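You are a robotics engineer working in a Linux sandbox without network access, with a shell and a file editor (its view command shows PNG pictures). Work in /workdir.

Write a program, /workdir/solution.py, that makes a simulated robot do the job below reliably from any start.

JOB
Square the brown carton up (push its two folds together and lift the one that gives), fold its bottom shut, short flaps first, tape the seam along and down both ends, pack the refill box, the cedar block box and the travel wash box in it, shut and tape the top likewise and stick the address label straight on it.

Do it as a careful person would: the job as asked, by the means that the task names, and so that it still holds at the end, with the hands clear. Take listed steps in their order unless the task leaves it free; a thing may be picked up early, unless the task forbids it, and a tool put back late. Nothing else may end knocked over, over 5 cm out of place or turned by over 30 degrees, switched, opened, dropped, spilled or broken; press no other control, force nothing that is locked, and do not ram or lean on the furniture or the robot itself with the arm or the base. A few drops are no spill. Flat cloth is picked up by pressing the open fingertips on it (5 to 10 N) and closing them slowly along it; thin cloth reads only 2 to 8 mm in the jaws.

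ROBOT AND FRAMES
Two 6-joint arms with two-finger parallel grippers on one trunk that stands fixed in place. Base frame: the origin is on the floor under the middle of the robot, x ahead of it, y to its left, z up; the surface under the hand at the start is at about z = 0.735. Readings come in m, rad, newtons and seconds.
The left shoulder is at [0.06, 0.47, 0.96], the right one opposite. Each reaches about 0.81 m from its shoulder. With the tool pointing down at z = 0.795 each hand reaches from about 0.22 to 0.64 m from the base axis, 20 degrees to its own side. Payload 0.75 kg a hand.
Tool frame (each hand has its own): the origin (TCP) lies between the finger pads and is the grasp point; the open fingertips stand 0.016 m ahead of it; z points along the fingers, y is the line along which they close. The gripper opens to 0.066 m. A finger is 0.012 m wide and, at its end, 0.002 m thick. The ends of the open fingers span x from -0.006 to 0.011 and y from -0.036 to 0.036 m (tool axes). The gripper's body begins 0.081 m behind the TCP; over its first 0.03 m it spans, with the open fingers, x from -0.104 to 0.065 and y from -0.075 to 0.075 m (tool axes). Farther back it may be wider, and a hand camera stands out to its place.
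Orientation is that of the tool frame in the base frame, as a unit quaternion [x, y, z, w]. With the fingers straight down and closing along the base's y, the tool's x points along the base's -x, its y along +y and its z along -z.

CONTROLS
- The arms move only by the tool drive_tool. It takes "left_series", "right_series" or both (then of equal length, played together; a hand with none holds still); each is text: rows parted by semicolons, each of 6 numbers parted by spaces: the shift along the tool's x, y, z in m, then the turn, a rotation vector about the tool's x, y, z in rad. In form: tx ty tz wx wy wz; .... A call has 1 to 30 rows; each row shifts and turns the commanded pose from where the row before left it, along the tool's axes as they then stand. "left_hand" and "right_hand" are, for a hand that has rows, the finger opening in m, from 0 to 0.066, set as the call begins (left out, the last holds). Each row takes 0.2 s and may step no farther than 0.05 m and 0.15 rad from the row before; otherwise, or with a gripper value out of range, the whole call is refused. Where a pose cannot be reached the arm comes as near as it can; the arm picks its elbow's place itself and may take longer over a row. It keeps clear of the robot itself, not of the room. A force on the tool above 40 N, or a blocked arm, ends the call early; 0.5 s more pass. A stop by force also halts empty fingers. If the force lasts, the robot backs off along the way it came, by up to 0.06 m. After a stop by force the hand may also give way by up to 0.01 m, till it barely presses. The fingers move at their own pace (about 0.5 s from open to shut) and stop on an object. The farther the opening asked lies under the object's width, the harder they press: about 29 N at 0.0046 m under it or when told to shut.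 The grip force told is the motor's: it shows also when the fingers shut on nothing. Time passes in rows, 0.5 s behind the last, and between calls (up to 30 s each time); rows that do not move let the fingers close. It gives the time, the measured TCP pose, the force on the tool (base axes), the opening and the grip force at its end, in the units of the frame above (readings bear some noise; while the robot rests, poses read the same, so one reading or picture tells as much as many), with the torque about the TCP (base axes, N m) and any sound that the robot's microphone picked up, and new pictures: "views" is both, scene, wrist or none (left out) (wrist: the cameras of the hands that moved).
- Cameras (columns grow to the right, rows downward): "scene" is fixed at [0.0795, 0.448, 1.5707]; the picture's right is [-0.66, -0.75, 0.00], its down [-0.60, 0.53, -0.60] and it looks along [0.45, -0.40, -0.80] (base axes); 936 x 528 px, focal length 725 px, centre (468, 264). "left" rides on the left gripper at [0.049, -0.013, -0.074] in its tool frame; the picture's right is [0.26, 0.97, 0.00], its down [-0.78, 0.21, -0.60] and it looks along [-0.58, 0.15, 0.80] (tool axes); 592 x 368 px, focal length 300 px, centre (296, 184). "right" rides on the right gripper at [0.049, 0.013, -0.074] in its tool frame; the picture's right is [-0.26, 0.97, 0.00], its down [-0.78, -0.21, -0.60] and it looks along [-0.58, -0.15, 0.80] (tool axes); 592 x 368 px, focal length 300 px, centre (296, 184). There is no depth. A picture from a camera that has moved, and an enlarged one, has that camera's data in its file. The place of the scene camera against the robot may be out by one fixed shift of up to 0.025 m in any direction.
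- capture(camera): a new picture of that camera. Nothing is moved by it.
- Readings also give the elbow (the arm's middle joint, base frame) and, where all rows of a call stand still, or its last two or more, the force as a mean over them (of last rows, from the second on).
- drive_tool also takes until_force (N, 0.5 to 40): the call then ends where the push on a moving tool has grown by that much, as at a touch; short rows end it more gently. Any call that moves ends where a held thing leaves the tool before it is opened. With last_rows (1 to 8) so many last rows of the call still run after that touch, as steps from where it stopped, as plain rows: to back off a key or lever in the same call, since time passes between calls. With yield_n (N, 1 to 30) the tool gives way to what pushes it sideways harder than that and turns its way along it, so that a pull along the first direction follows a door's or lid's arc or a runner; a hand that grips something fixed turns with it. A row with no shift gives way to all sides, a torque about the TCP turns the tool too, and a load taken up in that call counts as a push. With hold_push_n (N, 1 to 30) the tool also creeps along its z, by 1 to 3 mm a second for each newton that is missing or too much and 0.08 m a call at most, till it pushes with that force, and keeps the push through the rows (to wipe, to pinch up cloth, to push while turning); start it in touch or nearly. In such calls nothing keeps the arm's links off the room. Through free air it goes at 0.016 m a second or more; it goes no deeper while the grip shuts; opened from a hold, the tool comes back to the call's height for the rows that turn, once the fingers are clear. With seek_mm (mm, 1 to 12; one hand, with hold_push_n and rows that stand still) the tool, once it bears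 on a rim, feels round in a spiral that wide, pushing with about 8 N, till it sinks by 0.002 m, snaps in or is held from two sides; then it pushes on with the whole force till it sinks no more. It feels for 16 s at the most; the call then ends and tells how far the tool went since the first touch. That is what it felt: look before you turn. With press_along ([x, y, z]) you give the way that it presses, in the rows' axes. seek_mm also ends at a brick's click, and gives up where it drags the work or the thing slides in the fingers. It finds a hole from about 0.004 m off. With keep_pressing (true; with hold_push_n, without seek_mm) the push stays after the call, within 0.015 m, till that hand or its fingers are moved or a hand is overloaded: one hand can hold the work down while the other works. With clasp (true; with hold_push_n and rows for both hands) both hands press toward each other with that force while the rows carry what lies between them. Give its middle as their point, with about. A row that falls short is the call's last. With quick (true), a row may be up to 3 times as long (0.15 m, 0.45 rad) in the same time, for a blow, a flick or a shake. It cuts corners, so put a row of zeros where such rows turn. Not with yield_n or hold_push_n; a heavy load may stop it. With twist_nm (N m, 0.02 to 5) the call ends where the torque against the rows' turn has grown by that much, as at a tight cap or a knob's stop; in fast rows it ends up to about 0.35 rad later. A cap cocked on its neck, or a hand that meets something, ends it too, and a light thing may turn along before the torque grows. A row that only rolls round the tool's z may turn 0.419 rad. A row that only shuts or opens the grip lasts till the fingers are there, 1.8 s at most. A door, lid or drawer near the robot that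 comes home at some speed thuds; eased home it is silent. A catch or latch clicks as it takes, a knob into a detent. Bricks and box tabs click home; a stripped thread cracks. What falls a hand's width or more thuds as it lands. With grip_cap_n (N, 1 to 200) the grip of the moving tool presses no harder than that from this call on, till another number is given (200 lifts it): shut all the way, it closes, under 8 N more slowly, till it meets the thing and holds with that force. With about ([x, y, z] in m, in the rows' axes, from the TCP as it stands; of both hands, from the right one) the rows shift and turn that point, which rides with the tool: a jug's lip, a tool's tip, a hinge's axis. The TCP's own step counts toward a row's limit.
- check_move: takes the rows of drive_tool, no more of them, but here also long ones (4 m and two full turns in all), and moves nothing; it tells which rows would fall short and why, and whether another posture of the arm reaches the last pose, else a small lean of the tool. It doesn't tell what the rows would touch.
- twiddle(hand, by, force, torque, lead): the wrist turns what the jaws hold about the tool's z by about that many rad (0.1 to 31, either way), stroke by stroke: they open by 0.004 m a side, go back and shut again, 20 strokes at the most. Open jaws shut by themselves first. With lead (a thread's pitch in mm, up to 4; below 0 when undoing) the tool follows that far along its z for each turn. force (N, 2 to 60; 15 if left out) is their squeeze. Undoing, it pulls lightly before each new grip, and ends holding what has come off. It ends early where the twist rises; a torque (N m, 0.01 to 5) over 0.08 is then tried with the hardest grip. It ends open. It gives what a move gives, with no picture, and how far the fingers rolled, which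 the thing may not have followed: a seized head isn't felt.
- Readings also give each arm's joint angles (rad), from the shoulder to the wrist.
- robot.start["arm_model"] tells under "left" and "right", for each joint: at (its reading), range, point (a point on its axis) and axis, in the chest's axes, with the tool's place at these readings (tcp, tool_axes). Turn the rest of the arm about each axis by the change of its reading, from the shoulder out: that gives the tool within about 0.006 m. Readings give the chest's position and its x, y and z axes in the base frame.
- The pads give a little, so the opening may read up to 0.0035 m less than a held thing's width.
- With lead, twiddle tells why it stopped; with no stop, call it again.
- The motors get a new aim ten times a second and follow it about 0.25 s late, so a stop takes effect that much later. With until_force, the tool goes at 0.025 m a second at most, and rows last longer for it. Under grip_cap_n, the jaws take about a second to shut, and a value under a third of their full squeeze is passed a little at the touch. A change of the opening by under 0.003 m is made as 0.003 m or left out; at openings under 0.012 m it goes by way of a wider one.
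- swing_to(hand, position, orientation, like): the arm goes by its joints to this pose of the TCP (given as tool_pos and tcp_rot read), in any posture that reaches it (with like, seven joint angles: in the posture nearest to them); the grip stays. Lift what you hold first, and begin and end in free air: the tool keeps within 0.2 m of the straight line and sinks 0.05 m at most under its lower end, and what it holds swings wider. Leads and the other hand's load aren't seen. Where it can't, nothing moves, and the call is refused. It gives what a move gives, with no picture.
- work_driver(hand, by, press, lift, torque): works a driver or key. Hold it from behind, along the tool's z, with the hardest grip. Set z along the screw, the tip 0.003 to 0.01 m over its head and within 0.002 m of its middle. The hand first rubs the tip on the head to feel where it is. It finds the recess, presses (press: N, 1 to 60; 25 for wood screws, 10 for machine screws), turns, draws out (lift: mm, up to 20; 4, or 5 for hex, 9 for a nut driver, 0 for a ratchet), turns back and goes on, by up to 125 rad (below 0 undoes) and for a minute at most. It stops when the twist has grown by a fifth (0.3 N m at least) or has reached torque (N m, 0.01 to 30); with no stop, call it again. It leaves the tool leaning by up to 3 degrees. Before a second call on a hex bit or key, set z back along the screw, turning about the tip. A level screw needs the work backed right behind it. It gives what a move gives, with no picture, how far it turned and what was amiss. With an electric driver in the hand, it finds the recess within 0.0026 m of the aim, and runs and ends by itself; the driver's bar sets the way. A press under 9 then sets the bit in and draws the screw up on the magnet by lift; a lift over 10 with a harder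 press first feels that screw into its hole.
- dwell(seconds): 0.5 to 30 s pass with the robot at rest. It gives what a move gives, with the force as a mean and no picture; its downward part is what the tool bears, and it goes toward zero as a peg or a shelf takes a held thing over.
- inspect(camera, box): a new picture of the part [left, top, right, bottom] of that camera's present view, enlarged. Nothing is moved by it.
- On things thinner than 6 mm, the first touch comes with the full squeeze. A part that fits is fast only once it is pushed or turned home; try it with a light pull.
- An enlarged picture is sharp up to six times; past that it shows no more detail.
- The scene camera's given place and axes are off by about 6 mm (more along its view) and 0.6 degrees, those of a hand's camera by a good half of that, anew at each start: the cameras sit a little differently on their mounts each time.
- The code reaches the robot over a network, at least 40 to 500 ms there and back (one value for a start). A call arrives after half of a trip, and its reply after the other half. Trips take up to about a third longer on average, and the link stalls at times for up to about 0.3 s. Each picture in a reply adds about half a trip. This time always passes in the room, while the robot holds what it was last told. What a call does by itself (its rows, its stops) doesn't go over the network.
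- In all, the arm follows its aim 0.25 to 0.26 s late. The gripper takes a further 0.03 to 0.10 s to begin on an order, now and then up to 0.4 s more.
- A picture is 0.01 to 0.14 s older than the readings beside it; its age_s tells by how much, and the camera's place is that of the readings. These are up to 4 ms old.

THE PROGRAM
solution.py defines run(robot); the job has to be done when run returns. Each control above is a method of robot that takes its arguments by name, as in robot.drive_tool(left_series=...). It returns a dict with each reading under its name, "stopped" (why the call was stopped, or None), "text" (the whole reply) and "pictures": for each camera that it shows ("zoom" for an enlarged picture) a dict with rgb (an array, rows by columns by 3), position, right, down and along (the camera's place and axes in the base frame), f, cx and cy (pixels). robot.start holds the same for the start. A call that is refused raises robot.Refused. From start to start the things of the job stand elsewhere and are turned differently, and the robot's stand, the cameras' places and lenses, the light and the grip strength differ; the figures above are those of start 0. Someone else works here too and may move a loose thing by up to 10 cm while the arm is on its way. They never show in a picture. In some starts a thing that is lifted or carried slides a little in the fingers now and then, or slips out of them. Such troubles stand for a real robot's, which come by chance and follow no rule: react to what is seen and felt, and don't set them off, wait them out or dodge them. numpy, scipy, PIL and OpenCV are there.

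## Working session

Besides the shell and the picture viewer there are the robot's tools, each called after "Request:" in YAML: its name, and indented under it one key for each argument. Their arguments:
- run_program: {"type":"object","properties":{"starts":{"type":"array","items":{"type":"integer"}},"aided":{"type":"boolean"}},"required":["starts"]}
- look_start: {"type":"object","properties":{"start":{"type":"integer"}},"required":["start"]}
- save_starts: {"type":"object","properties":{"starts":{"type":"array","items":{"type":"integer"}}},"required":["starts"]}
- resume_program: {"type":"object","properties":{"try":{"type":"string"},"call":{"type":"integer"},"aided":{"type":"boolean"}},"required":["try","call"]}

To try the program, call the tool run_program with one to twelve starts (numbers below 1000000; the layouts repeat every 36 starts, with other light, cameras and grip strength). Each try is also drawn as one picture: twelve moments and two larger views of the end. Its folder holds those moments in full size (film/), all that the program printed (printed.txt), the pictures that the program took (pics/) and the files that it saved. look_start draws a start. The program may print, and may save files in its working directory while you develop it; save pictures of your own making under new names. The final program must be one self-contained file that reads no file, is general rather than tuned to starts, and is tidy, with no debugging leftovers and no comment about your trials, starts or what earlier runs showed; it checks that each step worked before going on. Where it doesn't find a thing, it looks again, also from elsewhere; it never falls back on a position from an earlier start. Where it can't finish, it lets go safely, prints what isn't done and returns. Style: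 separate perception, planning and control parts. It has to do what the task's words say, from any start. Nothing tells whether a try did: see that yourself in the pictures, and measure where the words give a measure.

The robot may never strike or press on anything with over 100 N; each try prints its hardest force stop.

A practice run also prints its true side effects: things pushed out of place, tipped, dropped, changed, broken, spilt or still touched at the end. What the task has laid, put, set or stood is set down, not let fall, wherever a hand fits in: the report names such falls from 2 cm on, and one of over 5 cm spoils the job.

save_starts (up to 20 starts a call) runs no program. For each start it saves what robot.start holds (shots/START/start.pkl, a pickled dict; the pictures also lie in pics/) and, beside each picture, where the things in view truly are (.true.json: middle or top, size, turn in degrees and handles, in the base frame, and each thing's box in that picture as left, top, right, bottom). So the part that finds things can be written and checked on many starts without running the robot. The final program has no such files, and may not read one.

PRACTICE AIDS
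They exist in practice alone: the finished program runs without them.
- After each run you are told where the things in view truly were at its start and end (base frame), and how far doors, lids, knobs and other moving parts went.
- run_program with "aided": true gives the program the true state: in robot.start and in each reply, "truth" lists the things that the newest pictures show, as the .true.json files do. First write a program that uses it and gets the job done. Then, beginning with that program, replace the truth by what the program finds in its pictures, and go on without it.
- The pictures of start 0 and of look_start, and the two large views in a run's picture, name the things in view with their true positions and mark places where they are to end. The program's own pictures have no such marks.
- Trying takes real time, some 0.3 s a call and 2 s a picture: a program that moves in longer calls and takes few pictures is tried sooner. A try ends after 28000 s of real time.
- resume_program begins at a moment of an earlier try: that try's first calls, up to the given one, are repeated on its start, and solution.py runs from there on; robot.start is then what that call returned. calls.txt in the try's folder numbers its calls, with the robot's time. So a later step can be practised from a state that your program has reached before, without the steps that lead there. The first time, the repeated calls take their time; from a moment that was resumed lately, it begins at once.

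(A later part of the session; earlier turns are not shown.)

```bash
cd /workdir && wc -l src/*
```

```text
   172 src/a_base.py
   245 src/b_shapes.py
   545 src/c_vision.py
   152 src/d_plan.py
   347 src/e_poses.py
   390 src/f_control.py
   952 src/g_steps.py
   171 src/z_job.py
  2974 total
```

```bash
cd /workdir && grep -n "def \|^class " src/g_steps.py src/z_job.py src/f_control.py src/e_poses.py src/d_plan.py
```

```text
src/g_steps.py:16:class Workbench:
src/g_steps.py:19:    def __init__(self, robot):
src/g_steps.py:32:    def site(self, name="carton"):
src/g_steps.py:35:    def park(self, hand):
src/g_steps.py:38:    def approach(self, hand, name, pose_for, **options):
src/g_steps.py:54:    def flap_angle(self, side):
src/g_steps.py:58:    def expect_flaps(self, long, short, spread=0.08):
src/g_steps.py:65:    def expect_carton(self, stance, place, shear, flaps, spread):
src/g_steps.py:72:class Survey(Workbench):
src/g_steps.py:73:    def survey_views(self, distance):
src/g_steps.py:81:    def survey(self):
src/g_steps.py:102:class Handling(Workbench):
src/g_steps.py:105:    def holds(self, hand, width):
src/g_steps.py:108:    def take_box(self, name, hand, end, grasp):
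src/g_steps.py:112:        def state():
src/g_steps.py:143:    def move_box(self, name):
src/g_steps.py:153:    def set_down(self, hand, pose):
src/g_steps.py:166:    def gun_is_at(self, state, tolerance):
src/g_steps.py:170:    def take_gun(self):
src/g_steps.py:193:    def lay_gun(self, state):
src/g_steps.py:208:    def put_gun_back(self):
src/g_steps.py:213:    def make_room(self):
src/g_steps.py:228:class Erecting(Workbench):
src/g_steps.py:231:    def draw_carton_near(self):
src/g_steps.py:254:    def square_up(self):
src/g_steps.py:282:    def on_fold(self, site, hand):
src/g_steps.py:288:    def open_folds(self, site, height):
src/g_steps.py:292:        def push(force, way):
src/g_steps.py:295:        def gap():
src/g_steps.py:316:    def work_folds(self, site, table):
src/g_steps.py:320:        def right(angle, corner=RIGHT_FOLD, above=0.003):
src/g_steps.py:344:    def flap_hinge(self):
src/g_steps.py:349:    def stand_up(self):
src/g_steps.py:385:class Turning(Workbench):
src/g_steps.py:388:    def move_clasp(self, here, there, stops, force, **options):
src/g_steps.py:394:    def clasp_carton(self, height):
src/g_steps.py:406:    def release_clasp(self, here, there, height, turned):
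src/g_steps.py:413:    def turn_over(self):
src/g_steps.py:433:    def work_spot(self):
src/g_steps.py:436:    def off_spot(self):
src/g_steps.py:439:    def site_on_spot(self):
src/g_steps.py:444:    def centre_carton(self):
src/g_steps.py:460:    def draw_by_flap(self, there):
src/g_steps.py:464:        def pinch(site):
src/g_steps.py:478:    def carry_between_hands(self, there):
src/g_steps.py:485:class Folding(Turning):
src/g_steps.py:488:    def fold_short_flaps(self):
src/g_steps.py:496:    def push_short_flaps(self):
src/g_steps.py:516:    def crease_short_flaps(self):
src/g_steps.py:540:    def look_along_seam(self, hand):
src/g_steps.py:547:    def pinch_long_flap(self, side):
src/g_steps.py:551:        def pinch():
src/g_steps.py:567:    def crease_long_flap(self, side):
src/g_steps.py:595:    def fold_long_flaps(self):
src/g_steps.py:609:    def hold_long_flaps(self):
src/g_steps.py:625:class Taping(Handling, Folding):
src/g_steps.py:628:    def roller_place(self, site):
src/g_steps.py:632:    def gun_at(self, site, along, height, lean):
src/g_steps.py:637:    def roll_to(self, site, along, height, lean, **options):
src/g_steps.py:641:    def roll_on_wall(self, site, along, heights, lean):
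src/g_steps.py:654:    def gun_give(self, site):
src/g_steps.py:658:    def roll_on_top(self, site, along, lean):
src/g_steps.py:664:    def steady_carton(self, site, across, force):
src/g_steps.py:670:    def lift_left_hand(self):
src/g_steps.py:674:    def fetch_gun(self):
src/g_steps.py:698:    def tape_far_end(self, site):
src/g_steps.py:710:    def tape_seam(self, site):
src/g_steps.py:728:    def tape_near_end(self, site, edge, height):
src/g_steps.py:743:    def run_tape(self):
src/g_steps.py:756:    def taped_spots(self):
src/g_steps.py:773:    def check_tape(self):
src/g_steps.py:785:    def tape(self):
src/g_steps.py:801:class Filling(Handling, Folding):
src/g_steps.py:802:    def pack(self):
src/g_steps.py:816:    def put_in(self, name):
src/g_steps.py:823:        def tips_over(height, lean=grasp.lean, along=rail):
src/g_steps.py:852:    def is_packed(self, name):
src/g_steps.py:865:class Labelling(Workbench):
src/g_steps.py:866:    def take_label(self, hold):
src/g_steps.py:871:        def pose(depth, height):
src/g_steps.py:892:    def dab(self, site, along):
src/g_steps.py:897:    def lift_finger(self):
src/g_steps.py:901:    def lay_label(self, hold):
src/g_steps.py:922:    def stick_label(self):
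src/g_steps.py:938:    def check_label(self):
src/z_job.py:1:class Recovering(Taping, Filling):
src/z_job.py:4:    def withdraw(self):
src/z_job.py:12:    def back_out(self, hand):
src/z_job.py:20:    def put_back(self, hand):
src/z_job.py:29:    def look_again(self):
src/z_job.py:43:    def find_fallen(self, name):
src/z_job.py:51:    def restore_gun(self):
src/z_job.py:72:    def topple_gun(self):
src/z_job.py:79:    def rehang_gun(self, place):
src/z_job.py:84:        def gun():
src/z_job.py:107:    def lay_hanging_gun(self, gun, hold):
src/z_job.py:123:class Job(Survey, Erecting, Labelling, Recovering):
src/z_job.py:126:    def steps(self):
src/z_job.py:142:    def clear_hands(self):
src/z_job.py:146:    def attempt(self, step):
src/z_job.py:163:def run(robot):
src/f_control.py:12:def between(first, second, share):
src/f_control.py:17:def step_count(first, second, shift, angle):
src/f_control.py:22:class Arm:
src/f_control.py:25:    def __init__(self, hand, world, reading):
src/f_control.py:32:    def carry(self, name, balls=(), payload=NO_PAYLOAD):
src/f_control.py:38:    def read(self, reading):
src/f_control.py:48:    def joints(self):
src/f_control.py:52:    def aimed_joints(self):
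src/f_control.py:56:    def pose(self):
src/f_control.py:60:    def aim(self):
src/f_control.py:64:    def tips(self):
src/f_control.py:68:    def push(self):
src/f_control.py:75:    def motors_for(self, joints):
src/f_control.py:78:    def command_for(self, goal, way, force):
src/f_control.py:90:    def plan(self, goals, force):
src/f_control.py:100:    def stopped(self, on_line=None):
src/f_control.py:112:class Control:
src/f_control.py:113:    def __init__(self, robot, world):
src/f_control.py:119:    def call(self, tool, **arguments):
src/f_control.py:131:    def view(self, picture, camera):
src/f_control.py:135:    def capture(self, camera):
src/f_control.py:138:    def get_in_step(self, hand):
src/f_control.py:148:    def play(self, goals, grip=None, force=None, **options):
src/f_control.py:187:    def check_hold(self, arm, in_doubt):
src/f_control.py:200:    def move_both(self, paths, speed=0.03, turning=0.12, hold=0, **options):
src/f_control.py:219:    def move(self, hand, path, grip=None, force=None, **options):
src/f_control.py:223:    def shift(self, hand, shift, **options):
src/f_control.py:226:    def stay(self, hands, rows, **options):
src/f_control.py:230:    def grip(self, hand, opening, rows=4, most=200):
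src/f_control.py:234:    def settle(self, *hands, tolerance=0.0015):
src/f_control.py:246:    def touch_down(self, hands, most=0.026):
src/f_control.py:248:        def lag(hand):
src/f_control.py:262:    def lower_onto(self, hand, pose):
src/f_control.py:274:    def travel(self, hand, target, grip=None, ignore=(), flipped=False):
src/f_control.py:304:class Eyes:
src/f_control.py:307:    def __init__(self, control):
src/f_control.py:311:    def examine(self, view, names, **options):
src/f_control.py:316:    def zoom(self, points):
src/f_control.py:326:    def glance(self, hand, name):
src/f_control.py:331:    def look(self, hand, points, roam=0.0, distance=0.3, side=ZERO):
src/f_control.py:346:    def locate(self, name, hand):
src/f_control.py:358:    def search(self, name):
src/f_control.py:360:        def hand_for(point):
src/e_poses.py:33:def chisel(inward, tilt, x_near, lean=0):
src/e_poses.py:39:def slanted(forward, lean):
src/e_poses.py:44:def backed_off(pose, distance):
src/e_poses.py:48:def box_pose(state, grasp):
src/e_poses.py:55:def gun_grasp(place, lean=35):
src/e_poses.py:62:def hang_grasp(gun, hold, raised=0):
src/e_poses.py:69:def label_grasp(place, hold, depth, height):
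src/e_poses.py:76:class Site:
src/e_poses.py:79:    def __init__(self, state, stance="lying"):
src/e_poses.py:87:    def at(self, along, across, height):
src/e_poses.py:90:    def local(self, point):
src/e_poses.py:93:    def area(self, along, across):
src/e_poses.py:96:    def solid(self):
src/e_poses.py:101:    def toward(self, other, share):
src/e_poses.py:104:    def drag_finger(self, hand, height):
src/e_poses.py:109:    def fold_finger(self, hand, along, height, tilt=25):
src/e_poses.py:115:    def flap_pinch(self, hinge, pitch, lean=28):
src/e_poses.py:120:    def short_flap_pad(self, hand, angle, radius, gap, tilt, opening):
src/e_poses.py:127:    def over_end(self, hand, tilt):
src/e_poses.py:130:    def astride_end(self, hand, inset, height):
src/e_poses.py:135:    def end_pinch(self, side, angle):
src/e_poses.py:141:    def long_flap_press(self, side, angle, height=0.0):
src/e_poses.py:148:    def astride_seam(self, along, across, height, lean=35):
src/e_poses.py:152:    def side_hold(self, along, across, height):
src/e_poses.py:156:    def roller(self, gun, along, across, height, lean, roll):
src/e_poses.py:163:    def clasp(self, hand, height, turned, gap=0.0):
src/e_poses.py:170:    def inside(self, slew, lean, along, height):
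src/e_poses.py:175:    def label_hold(self, hold, along, height):
src/e_poses.py:181:class Layout:
src/e_poses.py:184:    def __init__(self, world, planner):
src/e_poses.py:187:    def others(self, *names):
src/e_poses.py:190:    def gun_place(self, home):
src/e_poses.py:207:    def can_take_gun(self):
src/e_poses.py:214:    def hang_holds(self, place):
src/e_poses.py:220:        def free(poses):
src/e_poses.py:234:    def toppling(self):
src/e_poses.py:248:    def label_hold(self):
src/e_poses.py:253:        def merit(hold):
src/e_poses.py:264:    def flat_place(self):
src/e_poses.py:279:    def work_areas(self):
src/e_poses.py:290:    def in_the_way(self, name):
src/e_poses.py:294:    def box_holds(self, hand, state, grasps, obstacles):
src/e_poses.py:304:    def packing_obstacles(self, name):
src/e_poses.py:309:    def packing_hold(self, name):
src/e_poses.py:313:    def box_move(self, name):
src/e_poses.py:325:    def box_place(self, name, hand, state, grasp):
src/d_plan.py:17:def joint_line(start, end, step):
src/d_plan.py:22:def around(pose, corners):
src/d_plan.py:27:def room(hand, centres, radii, obstacles):
src/d_plan.py:39:class Planner:
src/d_plan.py:40:    def __init__(self, world, arms):
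src/d_plan.py:44:    def obstacles(self, ignore):
src/d_plan.py:60:    def clearance(self, hand, joints, ignore=(), opening=None):
src/d_plan.py:68:    def can_take(self, hand, pose, opening, obstacles, margin=0.003):
src/d_plan.py:74:    def over_table(self, hand, joints):
src/d_plan.py:82:    def route(self, hand, start, end, ignore=()):
src/d_plan.py:84:        def clearance(joints):
src/d_plan.py:87:        def both(joints):
src/d_plan.py:96:    def try_route(self, start, end, gaps, spread, margin=0.035):
src/d_plan.py:101:        def free(first, second):
src/d_plan.py:106:        def length(*stops):
src/d_plan.py:126:    def viewpoint(self, hand, points, near, distance, loose, side):
src/d_plan.py:130:        def cost(joints):
```

```bash
cd /workdir && sed -n 1,385p src/g_steps.py
```

```text
# ----------------------------------------------------------------------------
# The job
# ----------------------------------------------------------------------------
SURVEY_SPOTS = {"right": [(0.42, -0.4), (0.56, -0.3), (0.42, -0.08), (0.5, -0.25), (0.55, -0.05)],
                "left": [(0.42, 0.3), (0.55, 0.15), (0.4, 0.05), (0.55, 0.33), (0.55, 0.0)]}
# Heights over the table at which the left and the right fingertip are tried on the folds.
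FOLD_HEIGHTS = [(0.0022, 0.0087), (0.0022, 0.0072), (0.0037, 0.0087), (0.0022, 0.0102), (0.001, 0.0072),
                (0.0037, 0.0072), (0.001, 0.0087), (0.0037, 0.0102)]
GENTLE_GRIP = 14
# How strokes with the gun are tried: how far behind the seam the roller is aimed, as the pressed gun gives toward the
# front, and the push on a wall that will do once the tape runs.
Stroke = namedtuple("Stroke", "across push")
STROKES = (Stroke(0.006, 3.4), Stroke(0.012, 4.2), Stroke(0.001, 4.2))


class Workbench:
    """What all steps share: the robot, the estimate of the things, and the plainest moves."""

    def __init__(self, robot):
        self.world = World()
        self.estimate = self.world.estimate
        self.control = Control(robot, self.world)
        self.arms, self.planner = self.control.arms, self.control.planner
        self.eyes = Eyes(self.control)
        self.layout = Layout(self.world, self.planner)
        self.gun_home, self.gun_hung_from = None, None
        self.gun_in_hand, self.gun_grip = GUN_IN_HAND, 0.0
        self.packed, self.packed_anyhow = set(), False
        self.label_hold, self.label_laid = None, False
        self.strokes, self.joined, self.stroke = Counter(), set(), STROKES[0]

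    def site(self, name="carton"):
        return Site(self.estimate[name], self.world.carton.stance)

    def park(self, hand):
        self.control.travel(hand, PARKED[hand])

    def approach(self, hand, name, pose_for, **options):
        """Brings a hand to a pose that goes by a thing, and looks from there whether the thing is still in place."""
        doubted = False
        for _ in range(5):
            wanted = pose_for()
            self.control.travel(hand, wanted, **options)
            self.control.stay([hand], 1)
            if not (self.eyes.glance(hand, name) or doubted):
                self.eyes.locate(name, hand)
                doubted = np.linalg.norm(pose_for().p - wanted.p) < 0.015
            elif step_count(wanted, pose_for(), 0.02, 0.15) == 1:
                self.control.move(hand, pose_for())
                self.control.settle(hand)
                return
        raise Failed(f"the {name} does not stay in one place")

    def flap_angle(self, side):
        """How far the front (-1) or the back (1) long flap is folded in."""
        return max(np.degrees(self.estimate["carton"][5 + side]), 0)

    def expect_flaps(self, long, short, spread=0.08):
        """Takes up how the upper flaps now stand, and that the work may have nudged the carton."""
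        flaps = np.radians([long[0], short, long[1], short])
        shear_spread = max(self.estimate.spread("carton")[3], 0.04)
        self.estimate.set("carton", np.r_[self.estimate["carton"][:4], flaps],
                          np.r_[0.006, 0.006, 0.03, shear_spread, np.where(flaps > 0.1, spread, 0.02)])

    def expect_carton(self, stance, place, shear, flaps, spread):
        self.world.carton.stance = stance
        self.estimate.set("carton", np.r_[place, np.radians(np.r_[shear, flaps])],
                          np.r_[spread, spread, 5 * spread, 0.07, np.full(4, 0.01)])
        self.world.known.add("carton")


class Survey(Workbench):
    def survey_views(self, distance):
        self.park("left")
        for hand, spots in SURVEY_SPOTS.items():
            for spot in spots:
                yield self.eyes.look(hand, TABLE_PATCH + vec(*spot, TABLE), 1, distance)
            self.park(hand)
        yield self.control.capture("scene")

    def survey(self):
        """Finds all things, and learns the errors of the arms and the cameras from the clearest sightings first."""
        pictures = self.control.robot.start["pictures"]
        if not self.world.known:
            for hand in HANDS:
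                self.world.find_fingers(self.control.view(pictures[hand], hand), self.arms[hand].opening)
            self.eyes.examine(self.control.view(pictures["scene"], "scene"), REGIONS, least=GOOD)
        for distance in (0.33, 0.37, 0.41):
            sightings = [(view, self.eyes.examine(view, REGIONS, least=GOOD, may_have_moved=view.camera in HANDS))
                         for view in self.survey_views(distance)]
            for view, found in sightings:
                found |= self.world.known & {"leaflet"}
                self.world.forget_play(view)
                self.eyes.examine(view, [name for name in REGIONS if name not in found],
                                  may_have_moved=view.camera in HANDS)
            if set(self.world.sought) <= {"leaflet"}:
                self.gun_home = self.estimate["gun"]
                return
        raise Failed("not found: " + ", ".join(sorted(self.world.sought)))


class Handling(Workbench):
    """Taking up and setting down the boxes and the gun."""

    def holds(self, hand, width):
        return abs(self.arms[hand].opening - width + 0.001) < 0.005

    def take_box(self, name, hand, end, grasp):
        """Takes a box and lifts it a little; tells whether it is in the hand."""
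        arm, control, size = self.arms[hand], self.control, BOX_SIZES[name]

        def state():
            return np.r_[self.estimate[name][:2], end[2] + wrap(self.estimate[name][2] - end[2], np.pi)]

        control.travel(hand, shifted(box_pose(end, grasp), 0.06 * Z), grip=WIDE_OPEN)
        control.stay([hand], 1)
        if not self.eyes.glance(hand, name):
            self.eyes.locate(name, hand)
            control.travel(hand, shifted(box_pose(end, grasp), 0.06 * Z))
        if np.linalg.norm(vec(1, 1, 0.1) * (state() - end)) > 0.015:
            return False
        pose = box_pose(state(), grasp)
        control.move(hand, shifted(pose, 0.04 * Z))
        control.settle(hand)
        if control.move(hand, pose, speed=0.015):
            control.settle(hand)
            control.grip(hand, 0, 8, GENTLE_GRIP)
        dev("box", name, grasp, arm.opening, arm.squeeze, arm.pose.p - pose.p)
        if not any(self.holds(hand, width) for width in size[1:]):
            control.grip(hand, WIDE_OPEN)
            control.move(hand, shifted(pose, 0.07 * Z))
            self.estimate.loosen(name, [0.015, 0.015, 0.3])
            self.eyes.locate(name, hand)
            return False
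        box = self.world.things[name]
        middle, forward = vec(*state()[:2], TABLE + box.height), heading(state()[2])
        self.world.things[name] = box.resting(int(np.argmin(np.abs(size[1:] - 0.001 - arm.opening))))
        arm.carry(name, [np.r_[(middle + side * (size[0] / 2 - 0.025) * forward - pose.p) @ pose.R, 0.033]
                         for side in (-1, 0, 1)])
        control.move(hand, shifted(pose, 0.06 * Z), speed=0.015)
        return True

    def move_box(self, name):
        """Carries a box to a free place; it may also find it elsewhere than it was thought to be."""
        hand, end, grasp, place = self.layout.box_move(name)
        if not self.take_box(name, hand, end, grasp):
            return
        self.estimate.set(name, place, [0.005, 0.005, 0.06])
        self.set_down(hand, box_pose(place, grasp._replace(rise=0)))
        if hand == "right":
            self.park(hand)

    def set_down(self, hand, pose):
        """Lets go of what the hand holds at a pose, and looks where it then lies."""
        control, name = self.control, self.arms[hand].cargo
        control.travel(hand, shifted(pose, 0.06 * Z))
        control.settle(hand)
        control.move(hand, shifted(pose, -0.001 * Z), speed=0.012)
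        self.arms[hand].carry(None)
        self.world.known.add(name)
        control.grip(hand, WIDE_OPEN, 3)
        control.move(hand, shifted(backed_off(pose, 0.05), 0.01 * Z), hold=1)
        if not self.eyes.glance(hand, name):
            self.eyes.locate(name, hand)

    def gun_is_at(self, state, tolerance):
        error = self.estimate["gun"] - state
        return np.hypot(np.hypot(*error[:2]), 0.1 * wrap(error[2])) < tolerance

    def take_gun(self):
        """Takes the gun by its handle and lifts it a little. Where someone has moved it to is its new home."""
        arm, control = self.arms["right"], self.control
        for attempt in range(4):
            expected = self.estimate["gun"]
            self.approach("right", "gun", lambda: shifted(gun_grasp(self.world.place("gun")), 0.06 * Z), grip=0.055)
            if not attempt and not self.gun_is_at(expected, 0.03):
                self.gun_home = self.estimate["gun"]
            pose = gun_grasp(self.world.place("gun"))
            if control.move("right", pose, speed=0.02):
                control.settle("right")
                control.grip("right", 0, 5)
            dev("gun", arm.opening, arm.pose.p - pose.p)
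            if self.holds("right", GUN_HANDLE):
                arm.carry("gun", GUN_BALLS, GUN_PAYLOAD)
                self.gun_hung_from = None
                control.move("right", shifted(pose, 0.05 * Z), speed=0.02)
                return
            control.grip("right", 0.055)
            control.move("right", shifted(pose, 0.06 * Z))
            self.estimate.loosen("gun", [0.01, 0.01, 0.1])
        raise Failed("the tape gun could not be taken")

    def lay_gun(self, state):
        """Lowers the gun from over its place and lets go of it."""
        arm, control = self.arms["right"], self.control
        pose = gun_grasp(self.world.things["gun"].pose(state))
        control.move("right", shifted(pose, 0.05 * Z), speed=0.02)
        control.settle("right")
        arm.payload = GUN_PAYLOAD._replace(weight=2)
        control.move("right", pose, speed=0.008)
        arm.carry(None)
        control.grip("right", 0.055)
        self.estimate.set("gun", state, [0.008, 0.008, 0.06])
        self.world.known.add("gun")
        control.move("right", shifted(pose, 0.06 * Z), hold=1)
        self.eyes.locate("gun", "right")

    def put_gun_back(self):
        place = self.layout.gun_place(self.gun_home)
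        self.control.travel("right", shifted(gun_grasp(self.world.things["gun"].pose(place)), 0.22 * Z - 0.03 * Y))
        self.lay_gun(place)

    def make_room(self):
        """Clears the places where the carton is going to be worked on."""
        place = self.layout.gun_place(self.gun_home)
        if np.linalg.norm(place - self.gun_home) > 1e-3 and not self.gun_is_at(place, 0.008):
            self.take_gun()
            self.lay_gun(self.layout.gun_place(self.gun_home))
            self.park("right")
        for _ in range(10):
            names = [name for name in BOX_SIZES if self.layout.in_the_way(name) or not self.layout.packing_hold(name)]
            if not names:
                return
            self.move_box(min(names, key=lambda name: np.linalg.norm(self.world.place(name).p - SHOULDER["left"])))
        raise Failed("the boxes could not be moved out of the way")


class Erecting(Workbench):
    """From the flat carton to one that stands bottom up."""

    def draw_carton_near(self):
        """Slides the flat carton under two fingertips to where both hands can work on its folds."""
        control = self.control
        for _ in range(4):
            if np.linalg.norm(vec(1, 1, 0.2) * (self.layout.flat_place() - self.estimate["flat carton"])) < 0.016:
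                return
            for hand in HANDS:
                self.approach(hand, "flat carton", lambda: self.site("flat carton").drag_finger(hand, 0.07), grip=0)
            here, there = self.site("flat carton"), Site(self.layout.flat_place())
            control.move_both({hand: here.drag_finger(hand, 0.018) for hand in HANDS}, speed=0.02)
            control.touch_down(HANDS)
            height = {hand: self.arms[hand].tips[2] - TABLE for hand in HANDS}
            control.stay(HANDS, 2, force={hand: -6 * Z for hand in HANDS})
            control.move_both({hand: [here.toward(there, share).drag_finger(hand, height[hand])
                                      for share in (0.25, 0.5, 0.75, 1, 1.1)] for hand in HANDS}, speed=0.01)
            dev("drag", there.state - here.state, height, [arm.pose.p - arm.aim.p for arm in self.arms.values()])
            control.stay(HANDS, 1, force={hand: NO_FORCE for hand in HANDS})
            control.move_both({hand: there.drag_finger(hand, 0.09) for hand in HANDS}, hold=1)
            self.estimate.set("flat carton", there.state, [0.02, 0.02, 0.1])
            if not all([self.eyes.glance(hand, "flat carton") for hand in HANDS]):
                self.eyes.locate("flat carton", "left")
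        raise Failed("the flat carton could not be drawn within reach")

    def square_up(self):
        control, outside = self.control, {"left": LEFT_FOLD - 0.018, "right": RIGHT_FOLD + 0.016}
        for heights in FOLD_HEIGHTS:
            self.draw_carton_near()
            for hand, opening in (("left", 0), ("right", WIDE_OPEN)):
                self.approach(hand, "flat carton", grip=opening,
                              pose_for=lambda: self.site("flat carton").fold_finger(hand, outside[hand], 0.06))
            site = self.site("flat carton")
            control.move_both({hand: site.fold_finger(hand, outside[hand], 0.009) for hand in HANDS}, speed=0.02)
            control.touch_down(HANDS)
            table = {hand: self.on_fold(site, hand)[2] for hand in HANDS}
            dev("table", table)
            if (self.open_folds(site, {hand: table[hand] + height for hand, height in zip(HANDS, heights)})
                    and self.work_folds(site, table)):
                break
            control.stay(HANDS, 3, force={hand: NO_FORCE for hand in HANDS})
            control.move_both({hand: [site.fold_finger(hand, outside[hand] + 0.01 * MIRROR[hand], height)
                                      for height in (self.on_fold(site, hand)[2], 0.1)] for hand in HANDS}, speed=0.01)
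            self.estimate.loosen("flat carton", [0.02, 0.02, 0.08])
        else:
            raise Failed("the carton's folds did not give")
        self.world.known.discard("flat carton")
        self.expect_carton("lying", np.r_[site.at(0.145, 0, 0)[:2], site.state[2]], 85, [0] * 4, 0.015)
        self.park("right")
        self.eyes.locate("carton", "left")
        if abs(np.degrees(self.estimate["carton"][3]) - 87) > 14:
            raise Failed("the carton did not stay square")

    def on_fold(self, site, hand):
        """Where the fingertip that works on a fold is, in the carton's axes."""
        arm = self.arms[hand]
        outer = arm.pose.R[:, 1] * np.sign(arm.pose.R[:, 1] @ site.along)
        return site.local(arm.tips + WIDE_OPEN / 2 * outer * (hand == "right"))

    def open_folds(self, site, height):
        """Pushes the folds together and lifts the right one; tells whether it gave."""
        control = self.control

        def push(force, way):
            return {"left": force * unit(way), "right": -force * unit(way)}

        def gap():
            return np.linalg.norm(self.on_fold(site, "right") - self.on_fold(site, "left"))

        control.move_both({"left": site.fold_finger("left", LEFT_FOLD - 0.014, height["left"]),
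                           "right": site.fold_finger("right", RIGHT_FOLD + 0.012, height["right"])}, speed=0.005)
        control.settle(*HANDS, tolerance=0.0007)
        control.move_both({"left": site.fold_finger("left", LEFT_FOLD - 0.002, height["left"]),
                           "right": site.fold_finger("right", RIGHT_FOLD, height["right"])}, speed=0.005)
        control.stay(HANDS, 4, force=push(10, site.along))
        shut = gap()
        dev("pressed", shut, [self.on_fold(site, hand) - height[hand] * Z for hand in HANDS])
        if shut < RIGHT_FOLD - LEFT_FOLD - 0.015:
            return False
        control.move("right", site.fold_finger("right", RIGHT_FOLD - 0.003, height["right"] + 0.04), speed=0.005)
        for force in (14, 18, 22, 25):
            control.stay(HANDS, 7, force=push(force, site.along + 0.11 * Z))
            dev("push", force, shut - gap(), [self.on_fold(site, hand) - height[hand] * Z for hand in HANDS])
            if shut - gap() > 0.0022:
                return shut - gap() < 0.04
        return False

    def work_folds(self, site, table):
        """Opens the tube and folds it well past square, so that it springs back to square; tells whether it did."""
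        control, left, side = self.control, self.arms["left"], 2 * HALF_WIDTH

        def right(angle, corner=RIGHT_FOLD, above=0.003):
            edge = side * swing(X, Z, angle)
            return site.fold_finger("right", corner + edge[0], table["right"] + above + edge[2])

        for angles, force, down in (((20, 25, 30), 11, 0), (range(35, 61, 5), 9, 0), (range(65, 86, 5), 6, 0),
                                    ((90, 96), 5, 7)):
            corners = [RIGHT_FOLD - side * max(np.cos(np.radians(angle)), 0) for angle in angles]
            way = unit(2 * HALF_LENGTH * site.along + side * swing(site.along, Z, angles[-1]))
            control.move_both({"left": [site.fold_finger("left", corner - 0.222, table["left"] + 0.0025, max(25, angle - 48))
                                        for angle, corner in zip(angles, corners)],
                               "right": [right(angle, corner) for angle, corner in zip(angles, corners)]},
                              speed=0.012, force={"left": force * way, "right": -force * way - down * Z})
            dev("open", angles[-1], [arm.pose.p - arm.aim.p for arm in self.arms.values()], truth=True)
            if (left.pose.p - left.aim.p) @ site.along > 0.011:
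                return False
        control.move("left", [site.fold_finger("left", *stop) for stop in ((-0.01, 0.02, 48), (-0.09, 0.1, 40), (-0.14, 0.2, 25))],
                     force=NO_FORCE)
        control.move("right", [right(angle) for angle in range(100, 121, 5)], speed=0.01, force=-3 * site.along - 8 * Z)
        control.move("right", [right(angle) for angle in (125, 130, 135, 140, 142)], speed=0.01, force=-site.along - 5 * Z)
        dev("over", self.arms["right"].pose.p - self.arms["right"].aim.p, truth=True)
        control.move("right", [right(angle, above=0.008) for angle in range(142, 84, -5)], speed=0.01, force=NO_FORCE)
        control.shift("right", 0.08 * Z + 0.04 * site.along)
        return True

    def flap_hinge(self):
        """The middle of the hinge of the upper long bottom flap of the lying carton."""
        corner = 2 * HALF_WIDTH * swing(X, Z, np.degrees(self.estimate["carton"][3]))
        return self.site().at(corner[0], -LONG_HINGE, corner[2] + 1.5 * CARD)

    def stand_up(self):
        """Takes the lying carton by a bottom flap and stands it bottom up on the work spot."""
        control, arm = self.control, self.arms["left"]
        if self.world.carton.stance != "lying":
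            self.eyes.locate("carton", "left")
            return
        for _ in range(4):
            self.approach("left", "carton", grip=WIDE_OPEN,
                          pose_for=lambda: backed_off(self.site().flap_pinch(self.flap_hinge() + 0.04 * Z, 15), 0.07))
            here, hinge = self.site(), self.flap_hinge()
            control.move("left", [backed_off(here.flap_pinch(hinge - 0.01 * Z, 15), back) for back in (0.055, 0)], speed=0.02)
            control.move("left", here.flap_pinch(hinge, 15), grip=0, hold=5)
            dev("pinch", arm.opening, arm.squeeze, truth=True)
            if 0.001 < arm.opening < 0.007:
                break
            control.grip("left", WIDE_OPEN)
            control.move("left", backed_off(arm.aim, 0.06))
            self.estimate.loosen("carton", [0.01, 0.01, 0.05, 0.05, 0, 0, 0, 0])
        else:
            raise Failed("the carton's flap could not be taken")
        there, shear = Site(WORK_SPOT["bottom up"], "bottom up"), np.degrees(self.estimate["carton"][3])
        standing = there.at(HALF_WIDTH * np.cos(np.radians(shear)), HALF_WIDTH + CARD / 2, there.long_hinge)
        path = [here.toward(there, share).flap_pinch(flat(hinge + share * (standing - hinge)) + (TABLE + height) * Z, pitch)
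                for share, height, pitch in ((0, 0.265, 42), (0.5, 0.28, 60), (1, 0.28, 80), (1, 0.27, 97), (1, 0.226, 97))]
        arm.carry("carton", [np.r_[(here.at(along, across, HALF_WIDTH) - arm.pose.p) @ arm.pose.R, 0.11]
                             for along in (-0.04, 0.04) for across in (-0.05, 0.06)])
        control.move("left", path, speed=0.015, turning=0.08)
        control.move("left", there.flap_pinch(standing, 90), speed=0.005)
        dev("stood", arm.opening, arm.pose.p - arm.aim.p)
        arm.carry(None)
        self.expect_carton("bottom up", there.state, shear, [0] * 4, 0.012)
        control.grip("left", 0.04)
        control.move("left", backed_off(arm.aim, 0.08))
        self.eyes.locate("carton", "left")


class Turning(Workbench):
```

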